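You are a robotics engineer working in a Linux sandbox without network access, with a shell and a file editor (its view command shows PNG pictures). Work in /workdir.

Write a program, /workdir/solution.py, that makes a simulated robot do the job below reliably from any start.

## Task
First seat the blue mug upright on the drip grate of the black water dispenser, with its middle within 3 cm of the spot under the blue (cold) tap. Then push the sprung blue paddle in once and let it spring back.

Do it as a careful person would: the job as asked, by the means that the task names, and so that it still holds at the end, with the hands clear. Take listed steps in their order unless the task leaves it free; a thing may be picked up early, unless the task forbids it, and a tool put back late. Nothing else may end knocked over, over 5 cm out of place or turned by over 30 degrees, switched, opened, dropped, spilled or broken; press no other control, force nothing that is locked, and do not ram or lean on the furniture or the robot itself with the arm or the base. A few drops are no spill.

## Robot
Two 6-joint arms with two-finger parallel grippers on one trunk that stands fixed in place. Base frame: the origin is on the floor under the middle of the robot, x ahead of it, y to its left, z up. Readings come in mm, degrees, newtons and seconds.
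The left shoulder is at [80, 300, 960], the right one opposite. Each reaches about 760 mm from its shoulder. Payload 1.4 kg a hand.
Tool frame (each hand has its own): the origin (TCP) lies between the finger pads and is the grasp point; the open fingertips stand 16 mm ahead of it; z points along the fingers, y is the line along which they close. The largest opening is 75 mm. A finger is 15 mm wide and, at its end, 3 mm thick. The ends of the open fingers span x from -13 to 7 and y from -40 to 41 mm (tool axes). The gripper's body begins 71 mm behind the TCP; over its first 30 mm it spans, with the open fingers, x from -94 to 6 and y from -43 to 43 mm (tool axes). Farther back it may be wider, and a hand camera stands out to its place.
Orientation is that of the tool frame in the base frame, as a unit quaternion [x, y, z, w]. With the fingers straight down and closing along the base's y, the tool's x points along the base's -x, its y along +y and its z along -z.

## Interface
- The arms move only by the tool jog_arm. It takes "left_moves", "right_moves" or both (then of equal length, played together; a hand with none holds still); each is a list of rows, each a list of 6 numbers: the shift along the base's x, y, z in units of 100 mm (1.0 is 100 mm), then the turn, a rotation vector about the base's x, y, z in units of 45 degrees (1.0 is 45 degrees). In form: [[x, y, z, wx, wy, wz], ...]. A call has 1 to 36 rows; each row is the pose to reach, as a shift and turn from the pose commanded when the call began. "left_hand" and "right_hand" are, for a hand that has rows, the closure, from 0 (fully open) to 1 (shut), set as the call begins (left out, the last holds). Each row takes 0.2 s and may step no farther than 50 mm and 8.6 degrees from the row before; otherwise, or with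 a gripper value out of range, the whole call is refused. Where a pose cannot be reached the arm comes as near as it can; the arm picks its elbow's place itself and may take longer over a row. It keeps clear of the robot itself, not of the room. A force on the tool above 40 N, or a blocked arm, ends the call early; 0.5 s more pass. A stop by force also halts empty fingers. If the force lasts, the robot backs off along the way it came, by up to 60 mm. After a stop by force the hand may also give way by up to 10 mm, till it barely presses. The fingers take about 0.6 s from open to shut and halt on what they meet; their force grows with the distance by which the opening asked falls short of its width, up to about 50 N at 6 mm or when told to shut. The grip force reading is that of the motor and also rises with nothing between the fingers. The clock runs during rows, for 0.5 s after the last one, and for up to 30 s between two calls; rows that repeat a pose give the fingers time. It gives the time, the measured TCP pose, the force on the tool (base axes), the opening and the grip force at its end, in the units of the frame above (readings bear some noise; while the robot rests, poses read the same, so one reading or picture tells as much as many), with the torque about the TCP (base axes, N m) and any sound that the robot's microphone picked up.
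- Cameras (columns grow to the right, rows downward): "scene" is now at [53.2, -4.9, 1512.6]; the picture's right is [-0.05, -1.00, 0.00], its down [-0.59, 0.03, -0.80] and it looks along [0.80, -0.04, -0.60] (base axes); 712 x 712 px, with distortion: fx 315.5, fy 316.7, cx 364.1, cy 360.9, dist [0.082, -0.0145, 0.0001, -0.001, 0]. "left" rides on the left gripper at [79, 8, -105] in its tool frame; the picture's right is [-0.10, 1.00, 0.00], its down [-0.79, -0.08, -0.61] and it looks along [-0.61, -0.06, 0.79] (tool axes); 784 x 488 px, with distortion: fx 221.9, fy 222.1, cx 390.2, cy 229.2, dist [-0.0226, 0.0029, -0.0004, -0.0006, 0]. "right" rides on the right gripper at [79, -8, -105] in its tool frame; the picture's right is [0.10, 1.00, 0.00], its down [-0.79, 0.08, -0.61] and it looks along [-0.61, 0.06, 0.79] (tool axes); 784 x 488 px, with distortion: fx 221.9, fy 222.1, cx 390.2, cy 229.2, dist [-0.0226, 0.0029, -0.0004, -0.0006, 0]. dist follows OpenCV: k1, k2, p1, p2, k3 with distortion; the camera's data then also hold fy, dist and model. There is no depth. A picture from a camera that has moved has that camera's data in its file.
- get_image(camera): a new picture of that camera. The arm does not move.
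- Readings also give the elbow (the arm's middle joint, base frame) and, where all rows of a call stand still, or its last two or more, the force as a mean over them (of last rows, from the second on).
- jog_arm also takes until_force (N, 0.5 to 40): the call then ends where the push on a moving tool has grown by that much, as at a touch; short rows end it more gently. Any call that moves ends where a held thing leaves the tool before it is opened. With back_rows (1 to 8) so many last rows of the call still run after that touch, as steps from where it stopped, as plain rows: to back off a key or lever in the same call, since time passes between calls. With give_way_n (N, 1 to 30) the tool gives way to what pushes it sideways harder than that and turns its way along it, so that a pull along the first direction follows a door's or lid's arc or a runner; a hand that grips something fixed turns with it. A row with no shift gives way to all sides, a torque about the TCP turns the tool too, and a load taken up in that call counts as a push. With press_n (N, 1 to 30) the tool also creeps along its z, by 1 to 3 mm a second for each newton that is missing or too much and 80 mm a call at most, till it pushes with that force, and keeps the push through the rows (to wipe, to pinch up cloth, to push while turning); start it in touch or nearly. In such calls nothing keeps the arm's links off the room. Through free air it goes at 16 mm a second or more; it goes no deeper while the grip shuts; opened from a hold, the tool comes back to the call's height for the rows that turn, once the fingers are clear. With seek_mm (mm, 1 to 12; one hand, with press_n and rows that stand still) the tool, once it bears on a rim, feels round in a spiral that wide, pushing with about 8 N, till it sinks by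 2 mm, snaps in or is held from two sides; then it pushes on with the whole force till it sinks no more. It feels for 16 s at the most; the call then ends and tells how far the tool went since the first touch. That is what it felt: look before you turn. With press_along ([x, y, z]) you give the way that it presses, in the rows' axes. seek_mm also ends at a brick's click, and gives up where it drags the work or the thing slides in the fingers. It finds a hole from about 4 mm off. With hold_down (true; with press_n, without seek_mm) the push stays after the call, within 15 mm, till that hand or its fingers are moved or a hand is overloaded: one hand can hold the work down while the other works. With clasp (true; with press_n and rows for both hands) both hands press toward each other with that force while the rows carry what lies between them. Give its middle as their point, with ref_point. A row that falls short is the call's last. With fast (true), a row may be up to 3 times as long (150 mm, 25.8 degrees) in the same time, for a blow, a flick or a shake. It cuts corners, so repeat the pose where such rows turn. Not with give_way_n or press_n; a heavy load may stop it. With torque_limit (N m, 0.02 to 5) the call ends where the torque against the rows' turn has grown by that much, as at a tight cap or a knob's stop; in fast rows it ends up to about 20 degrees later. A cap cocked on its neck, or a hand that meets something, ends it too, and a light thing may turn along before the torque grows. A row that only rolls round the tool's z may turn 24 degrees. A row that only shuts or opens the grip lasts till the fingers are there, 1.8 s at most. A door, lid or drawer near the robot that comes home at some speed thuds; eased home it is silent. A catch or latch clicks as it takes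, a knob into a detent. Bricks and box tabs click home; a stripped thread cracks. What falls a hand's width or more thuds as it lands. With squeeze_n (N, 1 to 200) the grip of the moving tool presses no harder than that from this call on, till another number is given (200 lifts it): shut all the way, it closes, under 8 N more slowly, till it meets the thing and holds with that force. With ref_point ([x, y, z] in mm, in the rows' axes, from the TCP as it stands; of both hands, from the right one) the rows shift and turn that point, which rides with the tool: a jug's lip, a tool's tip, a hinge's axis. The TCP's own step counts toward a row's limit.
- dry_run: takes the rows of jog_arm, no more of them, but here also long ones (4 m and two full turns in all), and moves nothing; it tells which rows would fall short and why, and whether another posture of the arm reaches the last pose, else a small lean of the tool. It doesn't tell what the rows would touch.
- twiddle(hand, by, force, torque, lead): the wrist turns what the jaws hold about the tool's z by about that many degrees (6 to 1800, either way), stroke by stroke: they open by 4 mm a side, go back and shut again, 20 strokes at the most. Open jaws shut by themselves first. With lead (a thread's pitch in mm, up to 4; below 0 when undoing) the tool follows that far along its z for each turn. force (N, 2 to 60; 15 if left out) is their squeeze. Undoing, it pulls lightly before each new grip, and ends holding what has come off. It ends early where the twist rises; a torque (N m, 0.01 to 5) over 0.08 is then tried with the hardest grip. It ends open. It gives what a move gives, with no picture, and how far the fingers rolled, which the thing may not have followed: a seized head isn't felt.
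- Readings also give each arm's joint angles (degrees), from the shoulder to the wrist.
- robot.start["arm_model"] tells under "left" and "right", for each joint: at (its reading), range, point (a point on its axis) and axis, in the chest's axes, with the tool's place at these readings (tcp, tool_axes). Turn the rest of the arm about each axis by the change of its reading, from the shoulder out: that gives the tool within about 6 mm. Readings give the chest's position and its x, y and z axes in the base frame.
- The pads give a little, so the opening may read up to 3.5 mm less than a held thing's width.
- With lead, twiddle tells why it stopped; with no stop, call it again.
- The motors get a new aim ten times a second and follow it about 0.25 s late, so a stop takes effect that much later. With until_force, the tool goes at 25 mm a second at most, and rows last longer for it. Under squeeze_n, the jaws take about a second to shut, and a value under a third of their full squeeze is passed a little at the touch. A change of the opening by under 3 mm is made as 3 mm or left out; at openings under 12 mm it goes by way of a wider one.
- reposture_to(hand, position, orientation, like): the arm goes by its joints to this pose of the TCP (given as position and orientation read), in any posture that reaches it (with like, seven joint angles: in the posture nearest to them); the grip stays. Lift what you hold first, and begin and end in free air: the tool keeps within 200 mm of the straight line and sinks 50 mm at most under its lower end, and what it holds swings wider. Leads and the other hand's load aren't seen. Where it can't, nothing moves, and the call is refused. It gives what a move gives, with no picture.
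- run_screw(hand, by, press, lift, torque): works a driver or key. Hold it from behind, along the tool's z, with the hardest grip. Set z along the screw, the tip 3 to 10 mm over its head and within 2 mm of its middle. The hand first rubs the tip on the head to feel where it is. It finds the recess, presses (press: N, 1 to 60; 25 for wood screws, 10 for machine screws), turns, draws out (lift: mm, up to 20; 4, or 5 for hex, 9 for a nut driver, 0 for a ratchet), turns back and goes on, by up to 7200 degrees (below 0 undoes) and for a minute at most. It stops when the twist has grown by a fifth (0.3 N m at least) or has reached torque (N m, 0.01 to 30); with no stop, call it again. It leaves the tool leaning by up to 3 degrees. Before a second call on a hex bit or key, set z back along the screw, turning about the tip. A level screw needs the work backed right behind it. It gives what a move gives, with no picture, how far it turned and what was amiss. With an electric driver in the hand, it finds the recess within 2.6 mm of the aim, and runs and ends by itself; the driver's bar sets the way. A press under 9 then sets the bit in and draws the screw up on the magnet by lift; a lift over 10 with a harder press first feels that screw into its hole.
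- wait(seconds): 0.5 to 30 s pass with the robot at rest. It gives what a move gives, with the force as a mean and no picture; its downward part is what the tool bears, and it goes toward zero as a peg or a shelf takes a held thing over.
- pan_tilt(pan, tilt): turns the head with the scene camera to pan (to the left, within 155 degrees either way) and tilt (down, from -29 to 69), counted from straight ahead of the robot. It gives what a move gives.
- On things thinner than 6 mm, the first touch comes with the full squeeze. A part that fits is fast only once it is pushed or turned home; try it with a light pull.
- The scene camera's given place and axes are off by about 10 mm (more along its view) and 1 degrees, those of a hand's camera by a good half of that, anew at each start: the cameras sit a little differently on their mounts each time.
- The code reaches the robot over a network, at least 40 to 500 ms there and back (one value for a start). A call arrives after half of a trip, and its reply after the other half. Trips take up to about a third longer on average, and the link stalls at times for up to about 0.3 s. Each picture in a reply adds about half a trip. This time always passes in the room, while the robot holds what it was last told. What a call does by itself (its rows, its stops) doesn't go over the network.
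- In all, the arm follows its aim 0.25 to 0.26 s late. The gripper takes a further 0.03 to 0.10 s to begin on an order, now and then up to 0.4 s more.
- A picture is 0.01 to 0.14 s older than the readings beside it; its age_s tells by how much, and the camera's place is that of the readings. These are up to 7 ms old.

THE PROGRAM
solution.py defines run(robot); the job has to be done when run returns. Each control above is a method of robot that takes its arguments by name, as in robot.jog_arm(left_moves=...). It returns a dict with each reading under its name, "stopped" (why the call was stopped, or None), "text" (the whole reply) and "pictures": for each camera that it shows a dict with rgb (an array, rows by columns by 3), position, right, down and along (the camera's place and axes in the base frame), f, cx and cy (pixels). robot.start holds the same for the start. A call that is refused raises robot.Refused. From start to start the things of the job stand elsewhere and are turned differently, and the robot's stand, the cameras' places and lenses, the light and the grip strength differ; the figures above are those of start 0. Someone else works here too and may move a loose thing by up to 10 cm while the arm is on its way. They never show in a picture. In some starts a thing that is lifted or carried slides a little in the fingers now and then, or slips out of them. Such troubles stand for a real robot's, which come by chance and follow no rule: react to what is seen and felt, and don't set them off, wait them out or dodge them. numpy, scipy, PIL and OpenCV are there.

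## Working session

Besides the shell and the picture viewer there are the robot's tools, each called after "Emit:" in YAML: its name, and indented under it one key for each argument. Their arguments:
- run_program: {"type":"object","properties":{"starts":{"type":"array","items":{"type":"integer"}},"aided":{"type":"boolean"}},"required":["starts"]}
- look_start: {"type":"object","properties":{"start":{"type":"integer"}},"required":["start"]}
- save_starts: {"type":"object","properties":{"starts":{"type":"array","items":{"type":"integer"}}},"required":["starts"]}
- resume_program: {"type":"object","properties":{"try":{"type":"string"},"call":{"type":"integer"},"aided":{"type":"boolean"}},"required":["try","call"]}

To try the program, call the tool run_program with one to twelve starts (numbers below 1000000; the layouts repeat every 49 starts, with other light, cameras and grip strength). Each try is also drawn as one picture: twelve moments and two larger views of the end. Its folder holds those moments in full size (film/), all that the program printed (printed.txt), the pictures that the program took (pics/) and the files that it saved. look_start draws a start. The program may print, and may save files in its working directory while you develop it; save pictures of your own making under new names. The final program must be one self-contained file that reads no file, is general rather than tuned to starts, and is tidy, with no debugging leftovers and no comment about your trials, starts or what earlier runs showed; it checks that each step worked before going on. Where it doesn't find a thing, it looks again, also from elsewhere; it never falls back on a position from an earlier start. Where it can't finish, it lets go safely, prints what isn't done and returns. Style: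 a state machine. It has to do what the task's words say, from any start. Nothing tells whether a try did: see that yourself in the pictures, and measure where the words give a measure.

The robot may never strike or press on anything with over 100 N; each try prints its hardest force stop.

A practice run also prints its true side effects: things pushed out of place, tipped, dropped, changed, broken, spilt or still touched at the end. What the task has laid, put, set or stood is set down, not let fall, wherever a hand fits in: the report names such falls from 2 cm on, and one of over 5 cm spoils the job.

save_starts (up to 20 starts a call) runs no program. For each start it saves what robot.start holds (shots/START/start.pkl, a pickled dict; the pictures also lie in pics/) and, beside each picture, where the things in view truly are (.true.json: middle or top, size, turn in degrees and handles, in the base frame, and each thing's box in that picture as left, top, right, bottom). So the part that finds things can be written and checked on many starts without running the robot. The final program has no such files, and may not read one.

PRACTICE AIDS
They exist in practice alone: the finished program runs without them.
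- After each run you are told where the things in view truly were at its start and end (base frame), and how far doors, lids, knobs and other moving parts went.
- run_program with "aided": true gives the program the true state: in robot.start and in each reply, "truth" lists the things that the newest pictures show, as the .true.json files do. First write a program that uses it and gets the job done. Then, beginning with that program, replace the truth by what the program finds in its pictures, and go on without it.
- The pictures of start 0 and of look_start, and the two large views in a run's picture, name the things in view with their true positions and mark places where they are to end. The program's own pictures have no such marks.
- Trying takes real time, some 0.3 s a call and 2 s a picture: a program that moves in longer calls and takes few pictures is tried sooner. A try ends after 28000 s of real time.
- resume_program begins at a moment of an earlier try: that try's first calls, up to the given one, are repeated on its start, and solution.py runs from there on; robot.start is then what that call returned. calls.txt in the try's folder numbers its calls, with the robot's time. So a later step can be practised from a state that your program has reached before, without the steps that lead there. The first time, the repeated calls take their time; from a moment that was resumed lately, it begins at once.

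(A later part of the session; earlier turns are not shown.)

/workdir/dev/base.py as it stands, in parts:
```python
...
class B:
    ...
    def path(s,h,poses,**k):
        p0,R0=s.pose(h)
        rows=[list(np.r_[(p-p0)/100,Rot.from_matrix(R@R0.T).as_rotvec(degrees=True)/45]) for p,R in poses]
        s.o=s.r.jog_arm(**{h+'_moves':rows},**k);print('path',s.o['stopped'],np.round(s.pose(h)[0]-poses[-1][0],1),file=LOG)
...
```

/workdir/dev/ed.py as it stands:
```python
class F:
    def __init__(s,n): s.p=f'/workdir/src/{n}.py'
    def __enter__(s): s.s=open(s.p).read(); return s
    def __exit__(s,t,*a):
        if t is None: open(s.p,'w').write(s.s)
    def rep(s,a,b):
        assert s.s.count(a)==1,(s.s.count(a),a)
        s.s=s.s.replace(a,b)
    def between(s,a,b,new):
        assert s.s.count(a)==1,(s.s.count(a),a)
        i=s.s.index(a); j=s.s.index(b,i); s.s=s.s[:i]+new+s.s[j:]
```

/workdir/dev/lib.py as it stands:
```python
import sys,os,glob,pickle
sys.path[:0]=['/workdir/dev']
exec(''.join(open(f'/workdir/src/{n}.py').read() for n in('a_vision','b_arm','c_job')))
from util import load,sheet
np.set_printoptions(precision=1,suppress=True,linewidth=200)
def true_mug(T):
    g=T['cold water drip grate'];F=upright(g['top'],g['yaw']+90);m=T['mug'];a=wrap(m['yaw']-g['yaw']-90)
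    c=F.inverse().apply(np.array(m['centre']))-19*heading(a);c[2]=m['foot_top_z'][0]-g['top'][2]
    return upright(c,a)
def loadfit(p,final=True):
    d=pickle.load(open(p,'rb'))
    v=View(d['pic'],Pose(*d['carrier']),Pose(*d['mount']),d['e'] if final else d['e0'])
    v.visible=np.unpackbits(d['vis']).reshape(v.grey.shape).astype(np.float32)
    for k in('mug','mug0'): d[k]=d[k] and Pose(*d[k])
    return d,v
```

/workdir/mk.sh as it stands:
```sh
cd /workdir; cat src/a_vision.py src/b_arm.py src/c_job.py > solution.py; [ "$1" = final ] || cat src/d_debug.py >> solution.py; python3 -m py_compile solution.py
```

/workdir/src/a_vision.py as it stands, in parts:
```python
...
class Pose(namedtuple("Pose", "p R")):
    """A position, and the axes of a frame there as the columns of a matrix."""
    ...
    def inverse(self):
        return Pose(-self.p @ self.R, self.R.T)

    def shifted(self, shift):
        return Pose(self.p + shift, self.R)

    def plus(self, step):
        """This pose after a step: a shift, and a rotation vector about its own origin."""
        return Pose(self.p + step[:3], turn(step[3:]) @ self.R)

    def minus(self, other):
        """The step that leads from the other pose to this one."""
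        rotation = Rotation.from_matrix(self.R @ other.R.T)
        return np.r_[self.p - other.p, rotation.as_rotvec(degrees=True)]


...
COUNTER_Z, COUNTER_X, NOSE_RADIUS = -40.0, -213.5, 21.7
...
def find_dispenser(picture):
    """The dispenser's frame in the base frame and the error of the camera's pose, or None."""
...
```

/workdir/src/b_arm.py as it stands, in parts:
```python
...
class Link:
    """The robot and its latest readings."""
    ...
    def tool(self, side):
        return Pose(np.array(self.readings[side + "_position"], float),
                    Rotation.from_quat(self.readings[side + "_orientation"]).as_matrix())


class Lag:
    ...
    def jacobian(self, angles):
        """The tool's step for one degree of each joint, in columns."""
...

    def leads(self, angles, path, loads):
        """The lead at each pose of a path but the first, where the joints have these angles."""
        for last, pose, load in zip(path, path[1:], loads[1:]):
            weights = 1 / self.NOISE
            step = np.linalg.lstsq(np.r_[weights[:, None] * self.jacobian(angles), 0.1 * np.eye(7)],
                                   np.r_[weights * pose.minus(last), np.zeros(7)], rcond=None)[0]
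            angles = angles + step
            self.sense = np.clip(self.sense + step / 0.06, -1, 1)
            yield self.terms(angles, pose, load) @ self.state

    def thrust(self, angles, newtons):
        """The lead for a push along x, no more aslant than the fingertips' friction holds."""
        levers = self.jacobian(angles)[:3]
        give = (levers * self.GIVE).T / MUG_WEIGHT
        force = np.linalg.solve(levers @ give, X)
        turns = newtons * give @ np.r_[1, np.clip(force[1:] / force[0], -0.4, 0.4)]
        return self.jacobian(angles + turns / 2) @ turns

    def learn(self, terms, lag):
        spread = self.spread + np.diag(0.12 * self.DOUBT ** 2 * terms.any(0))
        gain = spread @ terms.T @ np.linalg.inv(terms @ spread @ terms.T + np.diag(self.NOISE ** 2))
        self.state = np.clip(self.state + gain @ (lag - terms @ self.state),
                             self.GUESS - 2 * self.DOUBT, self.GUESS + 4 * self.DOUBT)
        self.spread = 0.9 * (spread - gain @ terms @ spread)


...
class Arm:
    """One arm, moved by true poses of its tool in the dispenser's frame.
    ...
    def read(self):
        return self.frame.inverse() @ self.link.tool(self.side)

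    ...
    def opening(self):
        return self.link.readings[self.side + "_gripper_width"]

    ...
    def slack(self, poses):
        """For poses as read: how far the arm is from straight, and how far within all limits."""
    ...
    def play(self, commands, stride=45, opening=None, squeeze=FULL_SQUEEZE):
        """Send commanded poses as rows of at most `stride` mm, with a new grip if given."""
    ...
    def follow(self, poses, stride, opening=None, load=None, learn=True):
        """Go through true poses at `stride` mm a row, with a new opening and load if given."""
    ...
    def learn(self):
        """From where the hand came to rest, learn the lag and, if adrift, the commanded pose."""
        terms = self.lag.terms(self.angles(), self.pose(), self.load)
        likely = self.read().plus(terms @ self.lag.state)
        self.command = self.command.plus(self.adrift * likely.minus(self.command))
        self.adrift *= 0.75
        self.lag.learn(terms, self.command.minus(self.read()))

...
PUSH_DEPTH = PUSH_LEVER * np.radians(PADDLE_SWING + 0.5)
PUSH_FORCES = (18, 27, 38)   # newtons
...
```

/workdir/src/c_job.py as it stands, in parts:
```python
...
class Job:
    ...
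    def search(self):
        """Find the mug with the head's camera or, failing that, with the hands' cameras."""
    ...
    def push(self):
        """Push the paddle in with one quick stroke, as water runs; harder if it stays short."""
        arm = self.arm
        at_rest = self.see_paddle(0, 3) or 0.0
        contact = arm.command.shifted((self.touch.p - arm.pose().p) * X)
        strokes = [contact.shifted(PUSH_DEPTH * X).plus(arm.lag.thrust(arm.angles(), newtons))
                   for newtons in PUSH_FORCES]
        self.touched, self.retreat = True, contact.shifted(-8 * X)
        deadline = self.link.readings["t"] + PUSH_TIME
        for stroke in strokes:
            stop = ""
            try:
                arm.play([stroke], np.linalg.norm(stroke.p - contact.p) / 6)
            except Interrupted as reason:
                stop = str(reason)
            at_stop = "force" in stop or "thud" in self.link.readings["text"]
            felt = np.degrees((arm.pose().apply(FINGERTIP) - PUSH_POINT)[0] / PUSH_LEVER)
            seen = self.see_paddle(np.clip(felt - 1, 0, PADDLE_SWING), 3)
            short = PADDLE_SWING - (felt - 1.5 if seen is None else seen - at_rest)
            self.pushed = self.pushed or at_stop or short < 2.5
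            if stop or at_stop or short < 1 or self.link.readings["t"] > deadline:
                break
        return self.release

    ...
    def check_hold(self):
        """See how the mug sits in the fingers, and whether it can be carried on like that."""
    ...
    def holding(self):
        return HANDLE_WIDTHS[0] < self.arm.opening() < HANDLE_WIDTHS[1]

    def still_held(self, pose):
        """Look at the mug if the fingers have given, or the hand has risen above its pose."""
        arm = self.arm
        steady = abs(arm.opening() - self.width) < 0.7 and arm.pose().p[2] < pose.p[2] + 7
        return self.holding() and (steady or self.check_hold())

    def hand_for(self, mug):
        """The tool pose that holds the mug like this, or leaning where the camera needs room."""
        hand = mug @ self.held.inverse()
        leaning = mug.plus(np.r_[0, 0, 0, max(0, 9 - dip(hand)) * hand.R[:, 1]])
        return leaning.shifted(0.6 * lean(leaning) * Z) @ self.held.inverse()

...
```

```bash
cd /workdir && cat > dev/t18.py <<'E'
import re,glob,sys,numpy as np
f=lambda s:np.array(s.split(),float)
for pre in sys.argv[1:]:
  for r in sorted(glob.glob(f'/workdir/runs/{pre}*/log.txt')):
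    s=open(r).read()
    if 'STATE set_down' not in s: continue
    s=s[:s.rindex('STATE set_down')]; s=s[s.rindex('STATE carry'):]
    o=[];t0=None
    for l in s.split('\n'):
        if m:=re.search(r'\[(\S+)\] +mv \w (\d+) \[(.*?)\]',l):
            p=f(m[3]); tr=re.search(r'true \[(.*?)\] z(\S+)',l)
            o.append(f"{float(m[1])-(t0 or 0):.1f}s x{p[0]:.0f} z{p[2]:.0f}"+(f" T{f(tr[1])[0]:.0f},{tr[2]}" if tr else '')); t0=float(m[1])
            if p[2]<45: o=[]
        elif (m:=re.search(r'miss \[(.*?)\]',l)) and o:
            p=f(m[1]); o[-1]+=f" m{p[0]:.0f},{p[2]:.0f},{p[4]:.1f}"
    print(r.split('/')[3][-8:],' | '.join(o))
E
python3 dev/t18.py 046 031 030 029 022; for s in 023_start175 030_start172 031_start227 031_start237 031_start244 032_start68 017_start7; do echo $s; grep -B4 -m1 'STATE recover' runs/$s/log.txt | grep -v 'miss\| fit' | sed 's/cmd.*F/F/; s/  */ /g' | cut -c1-150; done
```

```text
6_start0 1.6s x-157 z70 T-107,17 m1,-1,-0.1 | 1.2s x-106 z70 T-56,15 m-0,0,-0.2 | 1.2s x-54 z66 T-7,5 m-1,4,-0.2
start150 1.3s x-157 z68 T-102,14 m-1,2,0.2 | 1.2s x-105 z70 T-49,14 m1,-1,-0.1 | 1.2s x-50 z73 T6,17 m-1,-3,-0.2
start233 1.7s x-156 z70 T-102,16 m-0,0,0.0 | 1.2s x-100 z72 T-45,17 m-0,-2,-0.1 | 1.2s x-42 z72 T12,17 m-1,-2,0.0
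start237 2.0s x-156 z73 T-102,18 m-0,-2,0.1 | 1.5s x-105 z72 T-50,17 m-1,0,0.4 | 1.4s x-57 z75 T-3,20 m-0,-4,0.5
start199 1.4s x-156 z69 m0,-1,0.2 | 1.3s x-105 z67 m1,2,-0.5 | 1.2s x-50 z70 m-2,-2,0.2
start226 2.1s x-156 z78 m-0,-0,0.1 | 1.4s x-102 z80 m2,-3,-0.1 | 1.3s x-45 z79 m1,-1,0.1
start227 1.5s x-158 z73 m0,-1,0.1 | 1.1s x-101 z73 m0,-0,-0.4 | 1.2s x-45 z74 m1,-3,-0.3
start229 2.2s x-156 z68 m-0,-2,-0.1 | 1.5s x-98 z66 m-1,1,-0.1 | 1.6s x-44 z69 m1,-3,0.2
start230 1.5s x-157 z73 m1,-2,0.3 | 1.2s x-101 z74 m0,-2,-0.1 | 1.3s x-43 z71 m-1,-0,-0.2
start233 1.3s x-156 z74 m-0,-2,0.4 | 1.3s x-101 z72 m1,-0,-0.1 | 1.2s x-45 z73 m1,-2,0.0
start237 1.9s x-158 z78 m-0,-8,1.0 | 1.7s x-158 z71 m-0,-0,0.1 | 1.4s x-108 z71 m0,-1,0.0 | 1.8s x-55 z65 m-2,5,-0.7 | 1.0s x-55 z68 m-2,2,-0.4
start238 2.7s x-160 z72 m2,-0,0.2 | 1.7s x-104 z77 m1,-5,0.1 | 1.3s x-105 z69 m1,3,-0.4 | 1.6s x-44 z83 m-3,-11,1.1 | 2.3s x-46 z62 m-2,10,-1.1 | 1.2s x-47 z68 m-0,4,-0.5
start241 2.5s x-156 z72 m0,-2,0.1 | 1.7s x-100 z71 m1,0,-0.0 | 1.6s x-44 z71 m1,-1,-0.0
start242 1.5s x-156 z71 m-0,-1,0.1 | 1.3s x-100 z68 m1,2,-0.3 | 1.3s x-43 z71 m-0,-1,-0.1
start244 2.4s x-156 z72 m1,-2,-0.0 | 1.5s x-100 z71 m-1,-0,0.0 | 1.6s x-46 z72 m-1,-2,-0.1
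start130 2.4s x-156 z70 T-106,18 m1,-1,0.0 | 1.7s x-106 z72 T-60,17 m1,-3,-0.0 | 1.6s x-53 z69 T-20,5 m-1,0,0.0
start149 1.4s x-158 z76 T-102,27 m0,-10,1.4 | 1.2s x-160 z61 T-108,10 m2,5,-1.0 | 0.8s x-158 z63 T-107,13 m0,3,-0.2 | 1.2s x-113 z64 T-61,16 m1,0,0.0 | 1.3s x-65 z59 T-10,27 m-2,7,-1.1 | 1.1s x-66 z86 T-12,37 m-1,-20,1.7 | 1.2s x-66 z67 T-13,8 m-0,-1,0.2
start150 1.3s x-157 z72 T-101,15 m-1,1,0.3 | 1.2s x-104 z74 T-48,16 m0,-1,-0.1 | 1.1s x-50 z76 T6,17 m-1,-3,-0.0
start153 1.7s x-157 z72 T-105,19 m1,-0,-0.1 | 1.2s x-105 z72 T-53,19 m-2,-1,0.4 | 1.3s x-54 z71 T-2,17 m-2,-0,0.2
start172 1.9s x-158 z66 T-104,14 m2,2,-0.3 | 1.4s x-109 z68 T-55,16 m-1,-1,0.1 | 1.4s x-60 z69 T-1,27 m-1,-0,-0.0
start106 86.2s x-41 z68 m-2,5,-0.3 | 1.0s x-43 z70 m-1,3,-0.3
start109 1.5s x-158 z70 m0,-0,0.2 | 1.2s x-102 z70 m1,-1,0.0 | 1.2s x-45 z72 m1,-2,-0.1
start118 2.0s x-160 z68 m1,2,-0.1 | 1.5s x-106 z71 m-1,-2,0.5 | 1.4s x-53 z72 m1,-2,0.3
start121 1.7s x-156 z70 m-0,-1,0.3 | 1.2s x-100 z70 m0,-1,0.1 | 1.3s x-44 z70 m0,-2,-0.0
start130 2.6s x-156 z74 m1,-2,0.2 | 1.6s x-109 z75 m2,-2,-0.1 | 1.8s x-57 z79 m1,-8,1.0
start133 1.6s x-157 z73 m1,-4,0.2 | 0.9s x-156 z68 m0,1,-0.1 | 1.2s x-99 z67 m-0,1,0.0 | 1.2s x-43 z70 m-0,-2,0.2
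start134 1.7s x-158 z74 m-1,-3,0.4 | 1.2s x-106 z73 m1,-1,0.1 | 1.3s x-52 z73 m0,-3,0.2
start139 2.3s x-160 z73 m2,-4,0.4 | 1.0s x-159 z66 m1,4,-0.3 | 1.5s x-111 z69 m2,-1,0.6 | 1.5s x-60 z69 m1,1,-0.2
start141 1.6s x-152 z70 m-2,-1,0.2 | 1.2s x-101 z71 m-0,-1,0.0 | 1.2s x-52 z71 m1,-2,-0.1
start142 1.5s x-156 z75 m-0,-4,0.7 | 0.8s x-157 z68 m1,2,-0.4 | 1.2s x-99 z69 m-1,0,-0.2 | 1.2s x-43 z72 m-0,-1,0.2
023_start175
[34.6] see True [-119.3 54.5 -40. ] a-121 lean0.0 e [-8.7 -0.4 32.6 1.7 -3.9 4.2] 
[34.6] STATE decide right 
[34.6] STATE turn_mug right (np.float64(-58.699679893580765), 0.12, 56, (35, 20), 14) 
[36.7] !! None ["right hand out of reach, approached as far as the arm can: row 2 (row 2: the arm can't take that pose from this posture; short by 27.
[36.7] STATE recover right 
030_start172
[73.6] hold False [-145.8 -117.2 -29.2] a176 lean17.5 inhand [ 18. 16. -23.5 7.1 -16.5 -1.1] e [-15.6 7. 19.5 -4.4 -0.6 0.2] | true [-129.2 -110.5] z-
[73.6] STATE recover left | true [-129.2 -110.5] z-47 a171 tilt17 pad-0.0
031_start227
[55.0] hold False [-144.9 -76.5 -28.6] a-162 lean17.0 inhand [ 21.5 9.7 -24.5 4. -18.6 -0.9] e [-13.7 -0.9 3.9 4.1 1.6 -0.4] 
[55.0] STATE recover right 
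031_start237
[51.0] hold False [-153.8 116. -26. ] a-160 lean25.4 inhand [ 29.4 -11.8 -26.6 -4. -25.9 -1.7] e [ 8.2 5.3 2.5 -1.6 3.2 0.4] 
[51.0] STATE recover right 
031_start244
[52.2] hold False [-148.5 -7.4 -23.6] a-168 lean41.9 inhand [ 53.4 6.2 -56.5 4.1 -43.7 -1. ] e [ 8.2 2.4 -3. 2.2 -1.2 -1.7] 
[52.2] STATE recover right 
032_start68
[54.0] hold False [-132.3 -24.4 -24.7] a-157 lean18.1 inhand [ 22.3 12.9 -19.7 5.4 -19.6 -1.1] e [ -2. -16.1 -7.1 1.3 0.1 -2. ] 
[54.0] STATE recover right 
017_start7
[48.1] mv r 3 [-179.9 -219.2 41.2] y15 p15 reach92 clr71 F [ 1. -3. 1.] w 13.9 | true [-127.1 -218. ] z-47 a-171 tilt18 pad-0.0
[49.4] mv r 3 [-180.2 -218.8 40.6] y15 p15 reach91 clr71 F [-1.6 -1.3 2.8] w 13.9 | true [-127.1 -218. ] z-47 a-171 tilt17 pad-0.0
[49.4] STATE recover right | true [-127.1 -218. ] z-47 a-171 tilt17 pad-0.0
```

```bash
cd /workdir && for r in 042 043 044 045; do echo == $r; sed -n '/STATE push/,/STATE search/p' runs/${r}_start215/log.txt | grep -v ' fit \|miss' | sed 's/  */ /g' | cut -c1-330 | head -14; done; tail -12 runs/045_start215/calls.txt | cut -c1-700
```

```text
== 042
== 043
[233.0] STATE push left | true [ 0.4 -1.4] z0 a154 tilt0 pad-0.0
[233.0] paddle -0.2 tip [-7.5 0. 0.1] F [-3.2 8.3 -2.2] e [ 4.8 -7.2 -12.6 1.3 0.9 -0.1] pad-0.0
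[235.6] mv l 1 [-71.6 2. 184.8] y-42 p-13 reach21 clr-3 cmd [ 19.3 7.4 -21.7] F [-6.6 9.1 -1.8] w 0.0 
[235.6] paddle 0.0 tip [-1.8 -9.6 1.4] F [-6.6 9.1 -1.8] e [ 3.5 -7.9 -12.7 1.4 0.7 -0.2] pad-0.0
[239.1] mv l 1 [-68.7 0.4 184.9] y-44 p-14 reach21 clr-6 cmd [ 31.1 15.4 -22. ] F [-9.5 7.4 -1.2] w 0.0 
[239.1] paddle 1.6 tip [ 0.8 -11.9 1.8] F [-9.5 7.4 -1.2] e [ 2.4 -8.9 -12.7 1.6 0.4 -0.6] 0 pad1.5
[242.7] mv l 1 [-65.6 -0.2 185.2] y-44 p-14 reach20 clr-9 cmd [ 40.7 24. -22.3] F [-7. 0.9 1.2] w 0.0 
[242.7] paddle 3.5 tip [ 4.1 -12.1 1.6] F [-7. 0.9 1.2] e [ 1.5 -9.5 -13.2 1.7 0.3 -0.6] 0 pad3.2
[245.8] mv l 1 [-65.2 -0.2 184.3] y-44 p-14 reach21 clr-9 cmd [ 50.6 32.7 -21.8] F [-8.4 4. 0. ] w 0.0 
[245.8] paddle 3.7 tip [ 4.4 -12.1 1.6] F [-8.4 4. 0. ] e [ 0.4 -10. -12.9 1.6 0.2 -0.8] 0 pad3.5
[249.2] mv l 1 [-64.2 0.1 185. ] y-44 p-14 reach20 clr-10 cmd [ 59.6 41. -22.2] F [-6.1 -3.7 1. ] w 0.0 
[249.2] paddle 4.4 tip [ 5.8 -12.1 1.7] F [-6.1 -3.7 1. ] e [ -0.2 -10.8 -13.2 1.6 0.2 -1. ] 0 pad4.3
[252.3] mv l 1 [-62.8 -0.1 184.2] y-44 p-14 reach19 clr-12 cmd [ 67.6 49.6 -21.8] F [-11.6 2.6 -0.5] w 0.0 
[252.3] paddle 5.0 tip [ 6.7 -12. 1.7] F [-11.6 2.6 -0.5] e [ -1.3 -11.4 -12.8 1.5 0.3 -1.4] 0 pad4.9
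== 044
[209.4] STATE push left | true [ 1.8 -4.5] z0 a153 tilt0 pad-0.0
[209.4] paddle -0.1 tip [-6.8 -0.3 -0.1] F [ 1.2 -2.7 -0.1] e [ 5.6 -7.6 -12. 2.1 0.9 0.4] pad-0.0
[211.7] !! stopped in row 5 (left hand): the force on the tool passed its limit at 40 N (the readings are from after the stop); the commanded pose is now the measured one ['heard: thud', 'stopped in row 5 (left hand): the force on the tool passed its limit at 40 N (the readings are from after the stop); the commanded pose is now
[211.7] paddle 1.1 tip [ 0.1 -11.1 0.3] F [-1.4 -1.9 0.7] e [ 3.7 -9.2 -12.4 2.3 0.6 0.2] 0 pad0.9
[211.7] STATE release left | true [ 1.8 -4.5] z0 a153 tilt0 pad0.9
[213.6] mv l 1 [-74.1 8.3 178.7] y-40 p-14 reach30 clr-1 cmd [ -0.4 -0.2 -15.9] F [ 1.2 -7.8 2. ] w 0.0 
[213.6] paddle 0.1 tip [-1.9 -1.7 -4.2] F [ 1.2 -7.8 2. ] e [ 4.5 -8.7 -12.4 2.1 0.5 0. ] pad-0.0
[215.8] mv l 5 [-130.4 23. 190.8] y-37 p-15 reach51 clr55 cmd [-13.3 -8.5 -10.4] F [ 3.2 -9.4 0.7] w 0.0 
[215.8] STATE search left | true [ 1.8 -4.5] z0 a153 tilt0 pad-0.0
== 045
[228.7] STATE push left | true [ 0.4 -1.4] z0 a154 tilt0 pad-0.0
[228.7] paddle 0.0 tip [-6.1 -0. 0.1] F [-2.3 4.8 -0.8] e [ 5.4 -7.6 -11.7 1.9 1.3 0.9] pad-0.0
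[231.5] !! stopped in row 7 (left hand): the force on the tool passed its limit at 44 N (the readings are from after the stop); the commanded pose is now the measured one ['heard: thud', 'stopped in row 7 (left hand): the force on the tool passed its limit at 44 N (the readings are from after the stop); the commanded pose is now
[231.5] paddle 0.8 tip [ -0.1 -12.4 -1.3] F [-5.3 2.7 0.1] e [ 2.8 -9.1 -12.6 2.2 0.6 0.2] 0 pad0.7
[231.5] STATE release left | true [ 0.4 -1.4] z0 a154 tilt0 pad0.7
[233.4] mv l 1 [-74.2 10.1 177.1] y-40 p-15 reach33 clr-1 cmd [ -0.5 -1.5 -14.9] F [ 1.9 -6.8 1.3] w 0.0 
[233.4] paddle 0.1 tip [-1.6 -0.3 -5.5] F [ 1.9 -6.8 1.3] e [ 4.1 -9. -12.3 2. 0.9 0.3] pad-0.0
[235.8] mv l 5 [-129.5 22.6 178.1] y-37 p-15 reach55 clr54 cmd [-13.9 -10.8 -10.9] F [ 4.9 -11.5 -0.2] w 0.0 
[235.8] STATE search left | true [ 0.4 -1.4] z0 a154 tilt0 pad-0.0
144 225.4 s jog_arm
145 226.4 s jog_arm
146 227.3 s jog_arm
147 228.7 s jog_arm
148 228.9 s get_image
149 231.5 s jog_arm
150 231.7 s get_image
151 233.4 s jog_arm
152 233.7 s get_image
153 235.8 s jog_arm
154 239.6 s jog_arm
155 239.9 s get_image
```

```bash
cd /workdir && cp -r src src_v46 && cd dev && cat > e1.py <<'E'
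from ed import F
with F('b_arm') as f:
    f.rep('''    def leads(self, angles, path, loads):
        """The lead at each pose of a path but the first, where the joints have these angles."""
        for last, pose, load in zip(path, path[1:], loads[1:]):
            weights = 1 / self.NOISE
            step = np.linalg.lstsq(np.r_[weights[:, None] * self.jacobian(angles), 0.1 * np.eye(7)],
                                   np.r_[weights * pose.minus(last), np.zeros(7)], rcond=None)[0]
            angles = angles + step
            self.sense = np.clip(self.sense + step / 0.06, -1, 1)
''','''    def turns(self, angles, step):
        """How the joints turn for a small step of the tool."""
        return np.linalg.lstsq(np.r_[self.jacobian(angles) / self.NOISE[:, None], 0.1 * np.eye(7)],
                               np.r_[step / self.NOISE, np.zeros(7)], rcond=None)[0]

    def leads(self, angles, path, loads):
        """The lead at each pose of a path but the first, where the joints have these angles."""
        for last, pose, load in zip(path, path[1:], loads[1:]):
            turns = self.turns(angles, pose.minus(last))
            angles = angles + turns
            self.sense = np.clip(self.sense + turns / 0.06, -1, 1)
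''')
    f.rep('''    def thrust(self, angles, newtons):
        """The lead for a push along x, no more aslant than the fingertips' friction holds."""
        levers = self.jacobian(angles)[:3]
''','''    def thrust(self, angles, depth, newtons):
        """The step to go so deep along x and push there, no more aslant than friction holds."""
        step = np.r_[depth * X, 0, 0, 0]
        for _ in range(4):
            angles = angles + self.turns(angles, step / 4)
        levers = self.jacobian(angles)[:3]
''')
    f.rep('''        return self.jacobian(angles + turns / 2) @ turns
''','''        return step + self.jacobian(angles + turns / 2) @ turns
''')
with F('c_job') as f:
    f.rep('''        contact = arm.command.shifted((self.touch.p - arm.pose().p) * X)
        strokes = [contact.shifted(PUSH_DEPTH * X).plus(arm.lag.thrust(arm.angles(), newtons))
                   for newtons in PUSH_FORCES]
        self.touched, self.retreat = True, contact.shifted(-8 * X)
''','''        gap = self.touch.p[0] - arm.pose().p[0]
        strokes = [arm.command.plus(arm.lag.thrust(arm.angles(), gap + PUSH_DEPTH, newtons))
                   for newtons in PUSH_FORCES]
        self.touched, self.retreat = True, arm.command.shifted((gap - 8) * X)
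''')
    f.rep("np.linalg.norm(stroke.p - contact.p) / 6)","np.linalg.norm(stroke.p - self.retreat.p) / 7)")
E
PYTHONPATH=. python3 e1.py && cd .. && sh mk.sh && cat > dev/t19.py <<'E'
import sys,pickle,numpy as np
sys.path.insert(0,'/workdir')
src=''.join(open(f'/workdir/src/{n}.py').read() for n in('a_vision','b_arm','c_job'));exec(src)
np.set_printoptions(precision=1,suppress=True,linewidth=200)
model,M=pickle.load(open('/workdir/runs/045_start215/moves.pkl','rb'))
m=[x for x in M if x[5]<229][-1]
st=pickle.load(open('/workdir/shots/215/start.pkl','rb'))
frame,_=find_dispenser(st['pictures']['scene'])
class R: start=st
L=Link(R);a=Arm(L,'left',frame)
ang=np.array(m[1]);cmd=frame.inverse()@Pose(*m[2]);rd=frame.inverse()@Pose(*m[3])
print(ang,a.slack(cmd),a.slack(rd),cmd.minus(rd),a.root)
for n in(0,6,12,18,27,38):
    s=a.lag.thrust(ang,6+PUSH_DEPTH,n);print(n,s,a.slack(cmd.plus(s)))
    s=a.lag.thrust(ang,0,n)+np.r_[6+PUSH_DEPTH,0,0,0,0,0];print('   old',s,a.slack(cmd.plus(s)))
E
python3 dev/t19.py
```

```text
[ 25.2  50.6   0.   54.6 -32.7 115.   -6.6] (np.float64(33.953781144521486), np.float64(32.88368070561542)) (np.float64(33.02511380792646), np.float64(32.017165218310815)) [  7.4  -0.3 -20.2   1.6   0.4   0.9] [-427.9  633.9    9.1]
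0 [22.2  0.   0.   0.   0.   0. ] (np.float64(25.110041537205063), np.float64(24.44158588390037))
   old [22.2  0.   0.   0.   0.   0. ] (np.float64(25.110041537205063), np.float64(24.44158588390037))
6 [45.9 17.9  9.8 -1.4 -0.6  3.2] (np.float64(24.684579560552095), np.float64(23.80138539999723))
   old [46.4 17.3  9.8 -1.4 -0.6  3.2] (np.float64(23.903756994100775), np.float64(23.013910615292886))
12 [68.6 36.9 19.4 -2.7 -1.2  6.4] (np.float64(24.272796631364713), np.float64(23.174948158713896))
   old [69.6 35.8 19.5 -2.8 -1.1  6.4] (np.float64(22.730692809853906), np.float64(21.6188625487939))
18 [90.3 57.  29.  -4.1 -1.9  9.6] (np.float64(23.877957329231663), np.float64(22.565789676821538))
   old [91.8 55.4 29.1 -4.1 -1.7  9.6] (np.float64(21.594821209247186), np.float64(20.260709470878627))
27 [120.8  89.1  43.   -6.   -2.9  14.3] (np.float64(23.32350885502717), np.float64(21.69102681765892))
   old [123.2  86.8  43.2  -6.2  -2.7  14.5] (np.float64(19.968225726357957), np.float64(18.30076767047368))
38 [154.9 131.2  59.7  -8.4  -4.2  20.2] (np.float64(22.717049207810135), np.float64(20.696005681167716))
   old [158.2 128.2  59.9  -8.6  -3.9  20.3] (np.float64(18.118223948955062), np.float64(16.044700589338298))
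```

```bash
cd /workdir/dev && cat > e2.py <<'E'
from ed import F
with F('c_job') as f:
    f.rep("np.linalg.norm(stroke.p - self.retreat.p) / 7)","min(10, np.linalg.norm(stroke.p - self.retreat.p) / 7))")
    f.rep('''            if self.target.p[2] > COUNTER_Z / 2:
                if not self.bring(Pose(np.r_[-105, above.p[1:]], above.R)):
                    return self.recover
''','''            if self.target.p[2] > COUNTER_Z / 2 and not self.cross_edge(above):
                return self.recover
''')
    f.rep('''    def still_held(self, pose):
        """Look at the mug if the fingers have given, or the hand has risen above its pose."""
        arm = self.arm
        steady = abs(arm.opening() - self.width) < 0.7 and arm.pose().p[2] < pose.p[2] + 7
        return self.holding() and (steady or self.check_hold())

''','')
    f.rep('''    def bring(self, mug, leg=110):
''','''    def convey(self, poses):
        """Take the laden hand through poses; whether the mug still sits well afterward.

        It is looked at if the fingers have given, or the hand has risen as if relieved.
        """
        arm = self.arm
        arm.follow(poses, 22, learn=False)
        steady = abs(arm.opening() - self.width) < 0.7 and arm.pose().p[2] < poses[-1].p[2] + 7
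        if not (self.holding() and (steady or self.check_hold())):
            return False
        arm.learn()
        return True

    def bring(self, mug, leg=110):
''')
    f.rep('''                if np.linalg.norm(pose.minus(arm.pose())) > 4.5:
                    arm.follow([pose], 22, learn=False)
                    if not self.still_held(pose):
                        return False
                    arm.learn()
            if np.linalg.norm(pose.p - arm.pose().p) > 10:
                return False
        return True
''','''                if np.linalg.norm(pose.minus(arm.pose())) > 4.5 and not self.convey([pose]):
                    return False
            if np.linalg.norm(pose.p - arm.pose().p) > 10:
                return False
        return True

    def cross_edge(self, above):
        """Take the held mug over the tray's edge, without a halt high above the counter."""
        _, y, z = above.p
        before, *across = (Pose(np.array(place), above.R)
                           for place in ((-115, y, -10), (-107, y, z), (-58, y, z)))
        return self.bring(before) and self.convey([self.hand_for(mug) for mug in across])
''')
E
PYTHONPATH=. python3 e2.py && cd .. && sh mk.sh
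```

```text
(no output)
```

Emit:
resume_program:
  try: "041_start215"
  call: 101
  aided: true

```text
start 215: the program ran to its end; ended at 225 s after 40 calls; force stops 0; side effects: none; picture: runs/047_start215/film.png
truly, at the start (base frame, mm): mug middle [798.0, -162.0, 965.0], turned -48.0 degrees; cold water drip grate top [794.0, 111.0, 957.0], turned -48.0 degrees; cold water paddle middle [754.0, 75.0, 1181.0], turned to -0.0 degrees (shut 0.0, open 9.0); creamer cup middle [418.0, 580.0, 988.0], turned 42.0 degrees; creamer cup middle [394.0, 616.0, 992.0], turned 21.0 degrees; creamer cup middle [442.0, 553.0, 993.0], turned 160.0 degrees; creamer cup middle [415.0, 606.0, 1012.0], turned -27.0 degrees; tea sachet middle [204.0, 688.0, 958.0], turned -48.0 degrees; tea sachet middle [207.0, 692.0, 958.0], turned -48.0 degrees; tea sachet middle [211.0, 694.0, 958.0], turned -48.0 degrees; tea sachet middle [213.0, 698.0, 958.0], turned -48.0 degrees; tea sachet middle [229.0, 711.0, 1029.0], turned -48.0 degrees; creamer cup middle [432.0, 614.0, 979.0], turned -134.0 degrees; tea sachet middle [232.0, 714.0, 1029.0], turned -48.0 degrees; tea sachet middle [236.0, 716.0, 1029.0], turned -48.0 degrees; creamer cup middle [456.0, 585.0, 979.0], turned -54.0 degrees
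truly, at the end (base frame, mm): mug middle [778.0, 105.0, 1005.0], turned -166.0 degrees; cold water drip grate top [794.0, 111.0, 957.0], turned -48.0 degrees; cold water paddle middle [754.0, 75.0, 1181.0], turned to -0.0 degrees (shut 0.0, open 9.0); cup lid middle [558.0, 348.0, 1071.0], turned 16.0 degrees; cup lid middle [558.0, 348.0, 1062.0], turned -131.0 degrees; cup lid middle [558.0, 348.0, 1053.0], turned -127.0 degrees; cup lid middle [558.0, 348.0, 1044.0], turned 99.0 degrees; cup lid middle [558.0, 348.0, 1035.0], turned -148.0 degrees; cup lid middle [558.0, 348.0, 1026.0], turned 141.0 degrees; cup lid middle [558.0, 348.0, 1017.0], turned -88.0 degrees; cup lid middle [558.0, 348.0, 1008.0], turned 169.0 degrees; cup lid middle [558.0, 348.0, 999.0], turned -92.0 degrees; cup lid middle [558.0, 348.0, 991.0], turned -117.0 degrees; cup lid middle [558.0, 348.0, 982.0], turned -17.0 degrees; cup lid middle [558.0, 348.0, 973.0], turned -118.0 degrees; cup lid middle [558.0, 348.0, 964.0], turned -151.0 degrees
truly, parts that move: cold water paddle turns from 0 (shut) to 9 (open) degrees: -0 at the start, -0 to 9 on the way, -0 at the end; hot water paddle turns from 0 (shut) to 9 (open) degrees: -0 at the start, -0 to -0 on the way, -0 at the end; hot water safety key slides from 0 (shut) to 3 (open) mm: -0 at the start, -0 to -0 on the way, -0 at the end; cup drawer slides from 0 (shut) to 360 (open) mm: 0 at the start, 0 to 0 on the way, 0 at the end; carafe regular key slides from 0 (shut) to 3 (open) mm: -0 at the start, -0 to -0 on the way, -0 at the end; large regular key slides from 0 (shut) to 3 (open) mm: -0 at the start, -0 to -0 on the way, -0 at the end; small regular key slides from 0 (shut) to 3 (open) mm: -0 at the start, -0 to -0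 on the way, -0 at the end
Done: the mug stands under the cold tap, and the paddle was pushed once.
```

```bash
cd /workdir && sed -n '/STATE push/,/STATE search/p' runs/047_start215/log.txt | grep -v ' fit \|miss' | sed 's/  */ /g' | cut -c1-230 | head -14; python3 dev/t18.py 047
```

```text
[213.2] STATE push left | true [ 0.9 -2.7] z0 a152 tilt0 pad-0.0
[213.2] paddle -0.0 tip [-6.1 -0.8 3.7] F [ 1.9 -4.4 2.1] e [ 5.9 -8.2 -11.6 2. 1.1 0.8] pad-0.0
[216.8] !! None ['heard: thud']
[216.8] mv l 1 [-48.8 14.2 188.3] y-41 p-14 reach24 clr-26 cmd [67.9 52.7 7.3] F [-18.3 7.4 -3.7] w 0.0 
[216.8] paddle 9.2 tip [14.9 -0.9 4.7] F [-18.3 7.4 -3.7] e [ -1.5 -12.5 -12.1 2.1 0.9 -0.1] 0 pad9.0
[216.8] STATE release left | true [ 0.9 -2.7] z0 a152 tilt0 pad9.0
[218.9] mv l 1 [-81.9 1.7 184. ] y-42 p-14 reach29 clr7 cmd [ 1.5 3.5 -18.9] F [ 2.6 -4.3 1.3] w 0.0 
[218.9] paddle None tip [-10.8 -9.2 1.1] F [ 2.6 -4.3 1.3] e [ -1.5 -12.5 -12.1 2.1 0.9 -0.1] pad-0.0
[221.1] mv l 5 [-144.2 6.8 177.6] y-40 p-13 reach51 clr69 cmd [ 0. 5.6 -2.7] F [ 1.9 -6.5 1.8] w 0.0 
[221.1] STATE search left | true [ 0.9 -2.7] z0 a152 tilt0 pad-0.0
```

```bash
cd /workdir/dev && cat > e3.py <<'E'
from ed import F
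with F('c_job') as f:
    f.rep('''            stop = ""
            try:
                arm.play([stroke], min(10, np.linalg.norm(stroke.p - self.retreat.p) / 7))
            except Interrupted as reason:
                stop = str(reason)
            at_stop = "force" in stop or "thud" in self.link.readings["text"]
''','''            try:
                arm.play([stroke], min(10, np.linalg.norm(stroke.p - self.retreat.p) / 7))
            except Interrupted as stop:
                print(f"Push interrupted ({stop}).")
                deadline = 0
            at_stop = "thud" in self.link.readings["text"]
''')
    f.rep('''if stop or at_stop or short < 1 or''','''if at_stop or short < 0.6 or''')
E
PYTHONPATH=. python3 e3.py && cd .. && sh mk.sh && cat dev/t7.py | head -50 && (cd dev; timeout 550 python3 t7.py > t7.out 2>&1; tail -55 t7.out | cut -c1-160)
```

```text
# offline planning: simulate decide with ideal sweeps
import sys; sys.path[:0]=['/workdir/dev']
from lib import *
import time
from multiprocessing import Pool
FR=pickle.load(open('/workdir/dev/frames.pkl','rb'))
class R:
    def __init__(s,st): s.start=st
Arm.calibrate=lambda s,p:None
def mkjob(s):
    st,tr=load(s)
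    fp,fR,mp,mR=FR[s]
    j=Job(R(st)); j.frame=Pose(fp,fR); j.arms=[Arm(j.link,x,j.frame) for x in('left','right')]; j.arm=j.arms[1]
    j.take=lambda a:setattr(j,'arm',a)
    j.seats={a:plan_seat(a) for a in j.arms}
    return j,Pose(mp,mR)
def sim(j,m):
    j.mug=m; j.arm=j.arms[1]; out=[]
    for k in range(6):
        try: n=j.decide().__name__
        except GiveUp as e: out.append('GIVEUP'); break
        if n=='search': out.append('GIVEUP'); break
        if n=='grasp':
            out.append(f"grasp {j.arm.side[0]} m{pinch_merit(j.arm,j.mug):.0f} {j.mug.p[:2].round()} a{wrap(bearing(j.mug.R[:,0])-180):.0f}"+('' if j.arm in (j.seaters() if callable(j.seaters) else j.seaters) else ' HANDOVER')); break
        sw=j.sweep; path,j.mug=sw.path(j.mug)
        out.append(f"sw {sw.arm.side[0]} {sw.angle:.0f} {sw.path.args[1:]} e{merit(sw.arm,path,0).min():.0f}")
    return out
def one(s):
    j,m=mkjob(s); t=time.time()
    o=sim(j,m)
    return f"{s} {m.p[:2].round()} a{bearing(m.R[:,0]):.0f} seats {[round(plan_seat(a)[0]) for a in j.arms]} "+' | '.join(o)+f' {time.time()-t:.1f}s'
if __name__=='__main__':
    with Pool() as p:
        for l in p.map(one,[int(x) for x in sys.argv[1:]] or range(49)): print(l.replace('array','').replace('np.float64',''))
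0 [-169.  103.] a-91 seats [5, 5] sw l -89 (0.45, 56, (65, 20), 14) e32 | grasp l m38 [-150.  169.] a0 1.8s
1 [-150. -134.] a-90 seats [8, -3] sw r -90 (0.45, 56, (35, 20), 30) e14 | grasp l m38 [-131.  -67.] a0 2.3s
2 [-140. -207.] a-89 seats [3, -80] sw r -91 (0.25, 56, (35, 5), 30) e14 | grasp l m38 [-141. -159.] a0 1.9s
3 [-134.   67.] a-90 seats [9, 9] sw r -75 (0.12, 56, (35, 20), 30) e14 | grasp r m38 [-149.   96.] a15 2.3s
4 [-97. 100.] a-88 seats [2, 12] sw r -92 (0.12, 68, (35, 20), 30) e13 | grasp r m38 [-111.  136.] a0 2.3s
5 [-171.   67.] a-90 seats [11, 12] sw r -90 (0.45, 56, (35, 5), 30) e15 | grasp r m38 [-152.  134.] a0 2.1s
6 [-152.  -62.] a-91 seats [1, -9] sw r -89 (0.25, 56, (35, 20), 30) e14 | grasp l m38 [-152.  -14.] a0 2.5s
7 [-152. -387.] a-89 seats [-2, 12] sw r -91 (0.45, 56, (78, 20), 14) e26 | grasp r m38 [-134. -319.] a0 1.9s
8 [-138. -367.] a-89 seats [12, 12] sw r -91 (0.25, 56, (35, 20), 30) e14 | grasp r m38 [-138. -319.] a0 2.2s
9 [-177.  -54.] a-91 seats [6, -38] sw r -89 (0.45, 56, (35, 5), 30) e16 | grasp l m38 [-158.   12.] a0 1.7s
10 [-160.  -91.] a-90 seats [5, 12] sw r -90 (0.45, 56, (35, 20), 30) e14 | grasp r m38 [-142.  -24.] a0 2.0s
11 [-167. -296.] a-90 seats [12, -15] sw r -90 (0.45, 56, (35, 20), 30) e15 | grasp l m38 [-149. -229.] a0 2.0s
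12 [-127. -362.] a-89 seats [12, -51] sw r -91 (0.12, 56, (65, 20), 30) e13 | grasp l m38 [-138. -319.] a0 2.0s
13 [-171.  -97.] a-90 seats [11, 12] sw r -90 (0.45, 56, (35, 20), 30) e16 | grasp r m38 [-152.  -31.] a0 1.8s
14 [-124.  165.] a-89 seats [11, 12] sw l -91 (0.12, 56, (65, 20), 30) e17 | grasp l m38 [-135.  208.] a0 2.3s
15 [-177.   91.] a-91 seats [12, 7] sw l -89 (0.45, 56, (50, 20), 22) e20 | grasp l m38 [-158.  157.] a0 1.8s
16 [-116.  -38.] a-90 seats [12, 12] sw r -90 (0.12, 56, (35, 20), 30) e14 | grasp r m38 [-129.   -3.] a0 2.1s
17 [-149.   53.] a-90 seats [11, 12] sw r -90 (0.25, 56, (35, 20), 30) e14 | grasp r m38 [-149.  101.] a0 2.0s
18 [-145. -125.] a-90 seats [5, 12] sw r -90 (0.25, 56, (35, 20), 30) e14 | grasp r m38 [-145.  -77.] a0 2.2s
19 [-179. -188.] a-88 seats [11, -34] sw r -107 (0.45, 56, (90, 20), 14) e19 | grasp l m31 [-148. -103.] a-15 1.9s
20 [-180. -325.] a-90 seats [7, -68] sw r -105 (0.45, 56, (35, 20), 30) e18 | grasp l m38 [-150. -253.] a-15 2.1s
21 [-177.  -60.] a-90 seats [4, 12] sw r -90 (0.45, 56, (35, 20), 30) e17 | grasp r m38 [-158.    6.] a0 1.9s
22 [-102.   19.] a-89 seats [12, 8] sw r -76 (0.12, 56, (65, 20), 30) e13 | grasp r m38 [-116.   54.] a15 2.3s
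23 [-100.   91.] a-89 seats [9, 12] sw r -91 (0.12, 68, (35, 20), 30) e15 | grasp r m38 [-113.  127.] a0 2.3s
24 [-97. -66.] a-91 seats [1, 12] sw r -89 (0.12, 68, (35, 20), 22) e3 | grasp r m38 [-110.  -31.] a0 1.8s
25 [-156. -299.] a-89 seats [0, -138] sw r -106 (0.25, 56, (65, 5), 14) e15 | grasp l m38 [-149. -245.] a-15 2.1s
26 [-124.  137.] a-89 seats [6, 12] sw r -61 (0.12, 56, (50, 20), 30) e14 | grasp r m38 [-139.  160.] a30 2.2s
27 [-126. -209.] a-90 seats [8, 12] sw r -90 (0.12, 56, (78, 20), 30) e16 | grasp r m38 [-133. -157.] a0 2.1s
28 [-123.  -93.] a-89 seats [3, 12] sw r -91 (0.12, 56, (78, 20), 30) e12 | grasp r m38 [-131.  -42.] a0 2.0s
29 [-181.   54.] a-91 seats [-2, 12] sw r -89 (0.45, 56, (35, 20), 30) e19 | grasp r m38 [-162.  120.] a0 1.8s
30 [-130.  -32.] a-90 seats [-2, 12] sw r -90 (0.12, 56, (50, 20), 30) e14 | grasp r m38 [-142.    5.] a0 1.7s
31 [-132. -154.] a-89 seats [6, 12] sw r -91 (0.12, 56, (35, 20), 30) e13 | grasp r m38 [-145. -118.] a0 2.1s
32 [-157. -165.] a-90 seats [1, -4] sw r -90 (0.45, 56, (35, 20), 30) e14 | grasp l m38 [-138.  -98.] a0 2.0s
33 [-170. -187.] a-90 seats [11, 7] sw r -90 (0.45, 56, (35, 20), 30) e15 | grasp l m38 [-151. -120.] a0 1.9s
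34 [-125.   51.] a-89 seats [2, 12] sw r -91 (0.12, 56, (35, 20), 30) e14 | grasp r m38 [-138.   86.] a0 2.1s
35 [-99.  41.] a-89 seats [5, 12] sw r -91 (0.12, 56, (78, 5), 30) e14 | grasp r m38 [-109.   90.] a0 2.0s
36 [-172.   -7.] a-90 seats [11, 8] sw r -90 (0.45, 56, (35, 5), 30) e15 | grasp r m38 [-153.   59.] a0 1.8s
37 [-122.   61.] a-89 seats [-1, 12] sw r -91 (0.12, 56, (35, 20), 30) e14 | grasp r m38 [-135.   96.] a0 2.0s
38 [-179.  196.] a-91 seats [3, 12] sw r -59 (0.45, 56, (35, 5), 30) e19 | grasp r m38 [-178.  244.] a30 1.8s
39 [-184. -173.] a-90 seats [11, 12] sw r -105 (0.45, 56, (35, 20), 30) e21 | grasp r m36 [-154. -102.] a-15 2.0s
40 [-151.   60.] a-90 seats [11, 12] sw r -90 (0.45, 56, (35, 5), 30) e14 | grasp r m38 [-133.  127.] a0 2.0s
41 [-126.  159.] a-89 seats [-8, 5] sw r -76 (0.12, 56, (78, 5), 30) e15 | grasp r m38 [-138.  199.] a15 2.3s
42 [-112.   92.] a-89 seats [10, 3] sw l -91 (0.12, 56, (78, 20), 30) e18 | grasp l m38 [-120.  144.] a0 2.1s
43 [-138. -223.] a-89 seats [4, 3] sw r -91 (0.25, 56, (35, 20), 30) e14 | grasp r m38 [-138. -176.] a0 2.1s
44 [-184.  -85.] a-90 seats [8, 12] sw r -105 (0.45, 56, (35, 20), 30) e20 | grasp r m38 [-154.  -14.] a-15 1.9s
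45 [-156.    2.] a-90 seats [4, 10] sw r -90 (0.45, 56, (35, 5), 30) e14 | grasp r m38 [-137.   68.] a0 1.9s
46 [-147.  127.] a-90 seats [2, 12] sw r -75 (0.45, 56, (35, 5), 30) e14 | grasp r m38 [-139.  186.] a15 2.1s
47 [-142.  -56.] a-91 seats [12, 12] sw r -89 (0.25, 56, (35, 20), 30) e14 | grasp r m38 [-142.   -8.] a0 2.1s
48 [-130.   17.] a-89 seats [10, 8] sw r -91 (0.12, 56, (35, 5), 30) e14 | grasp r m38 [-143.   53.] a0 2.1s
```

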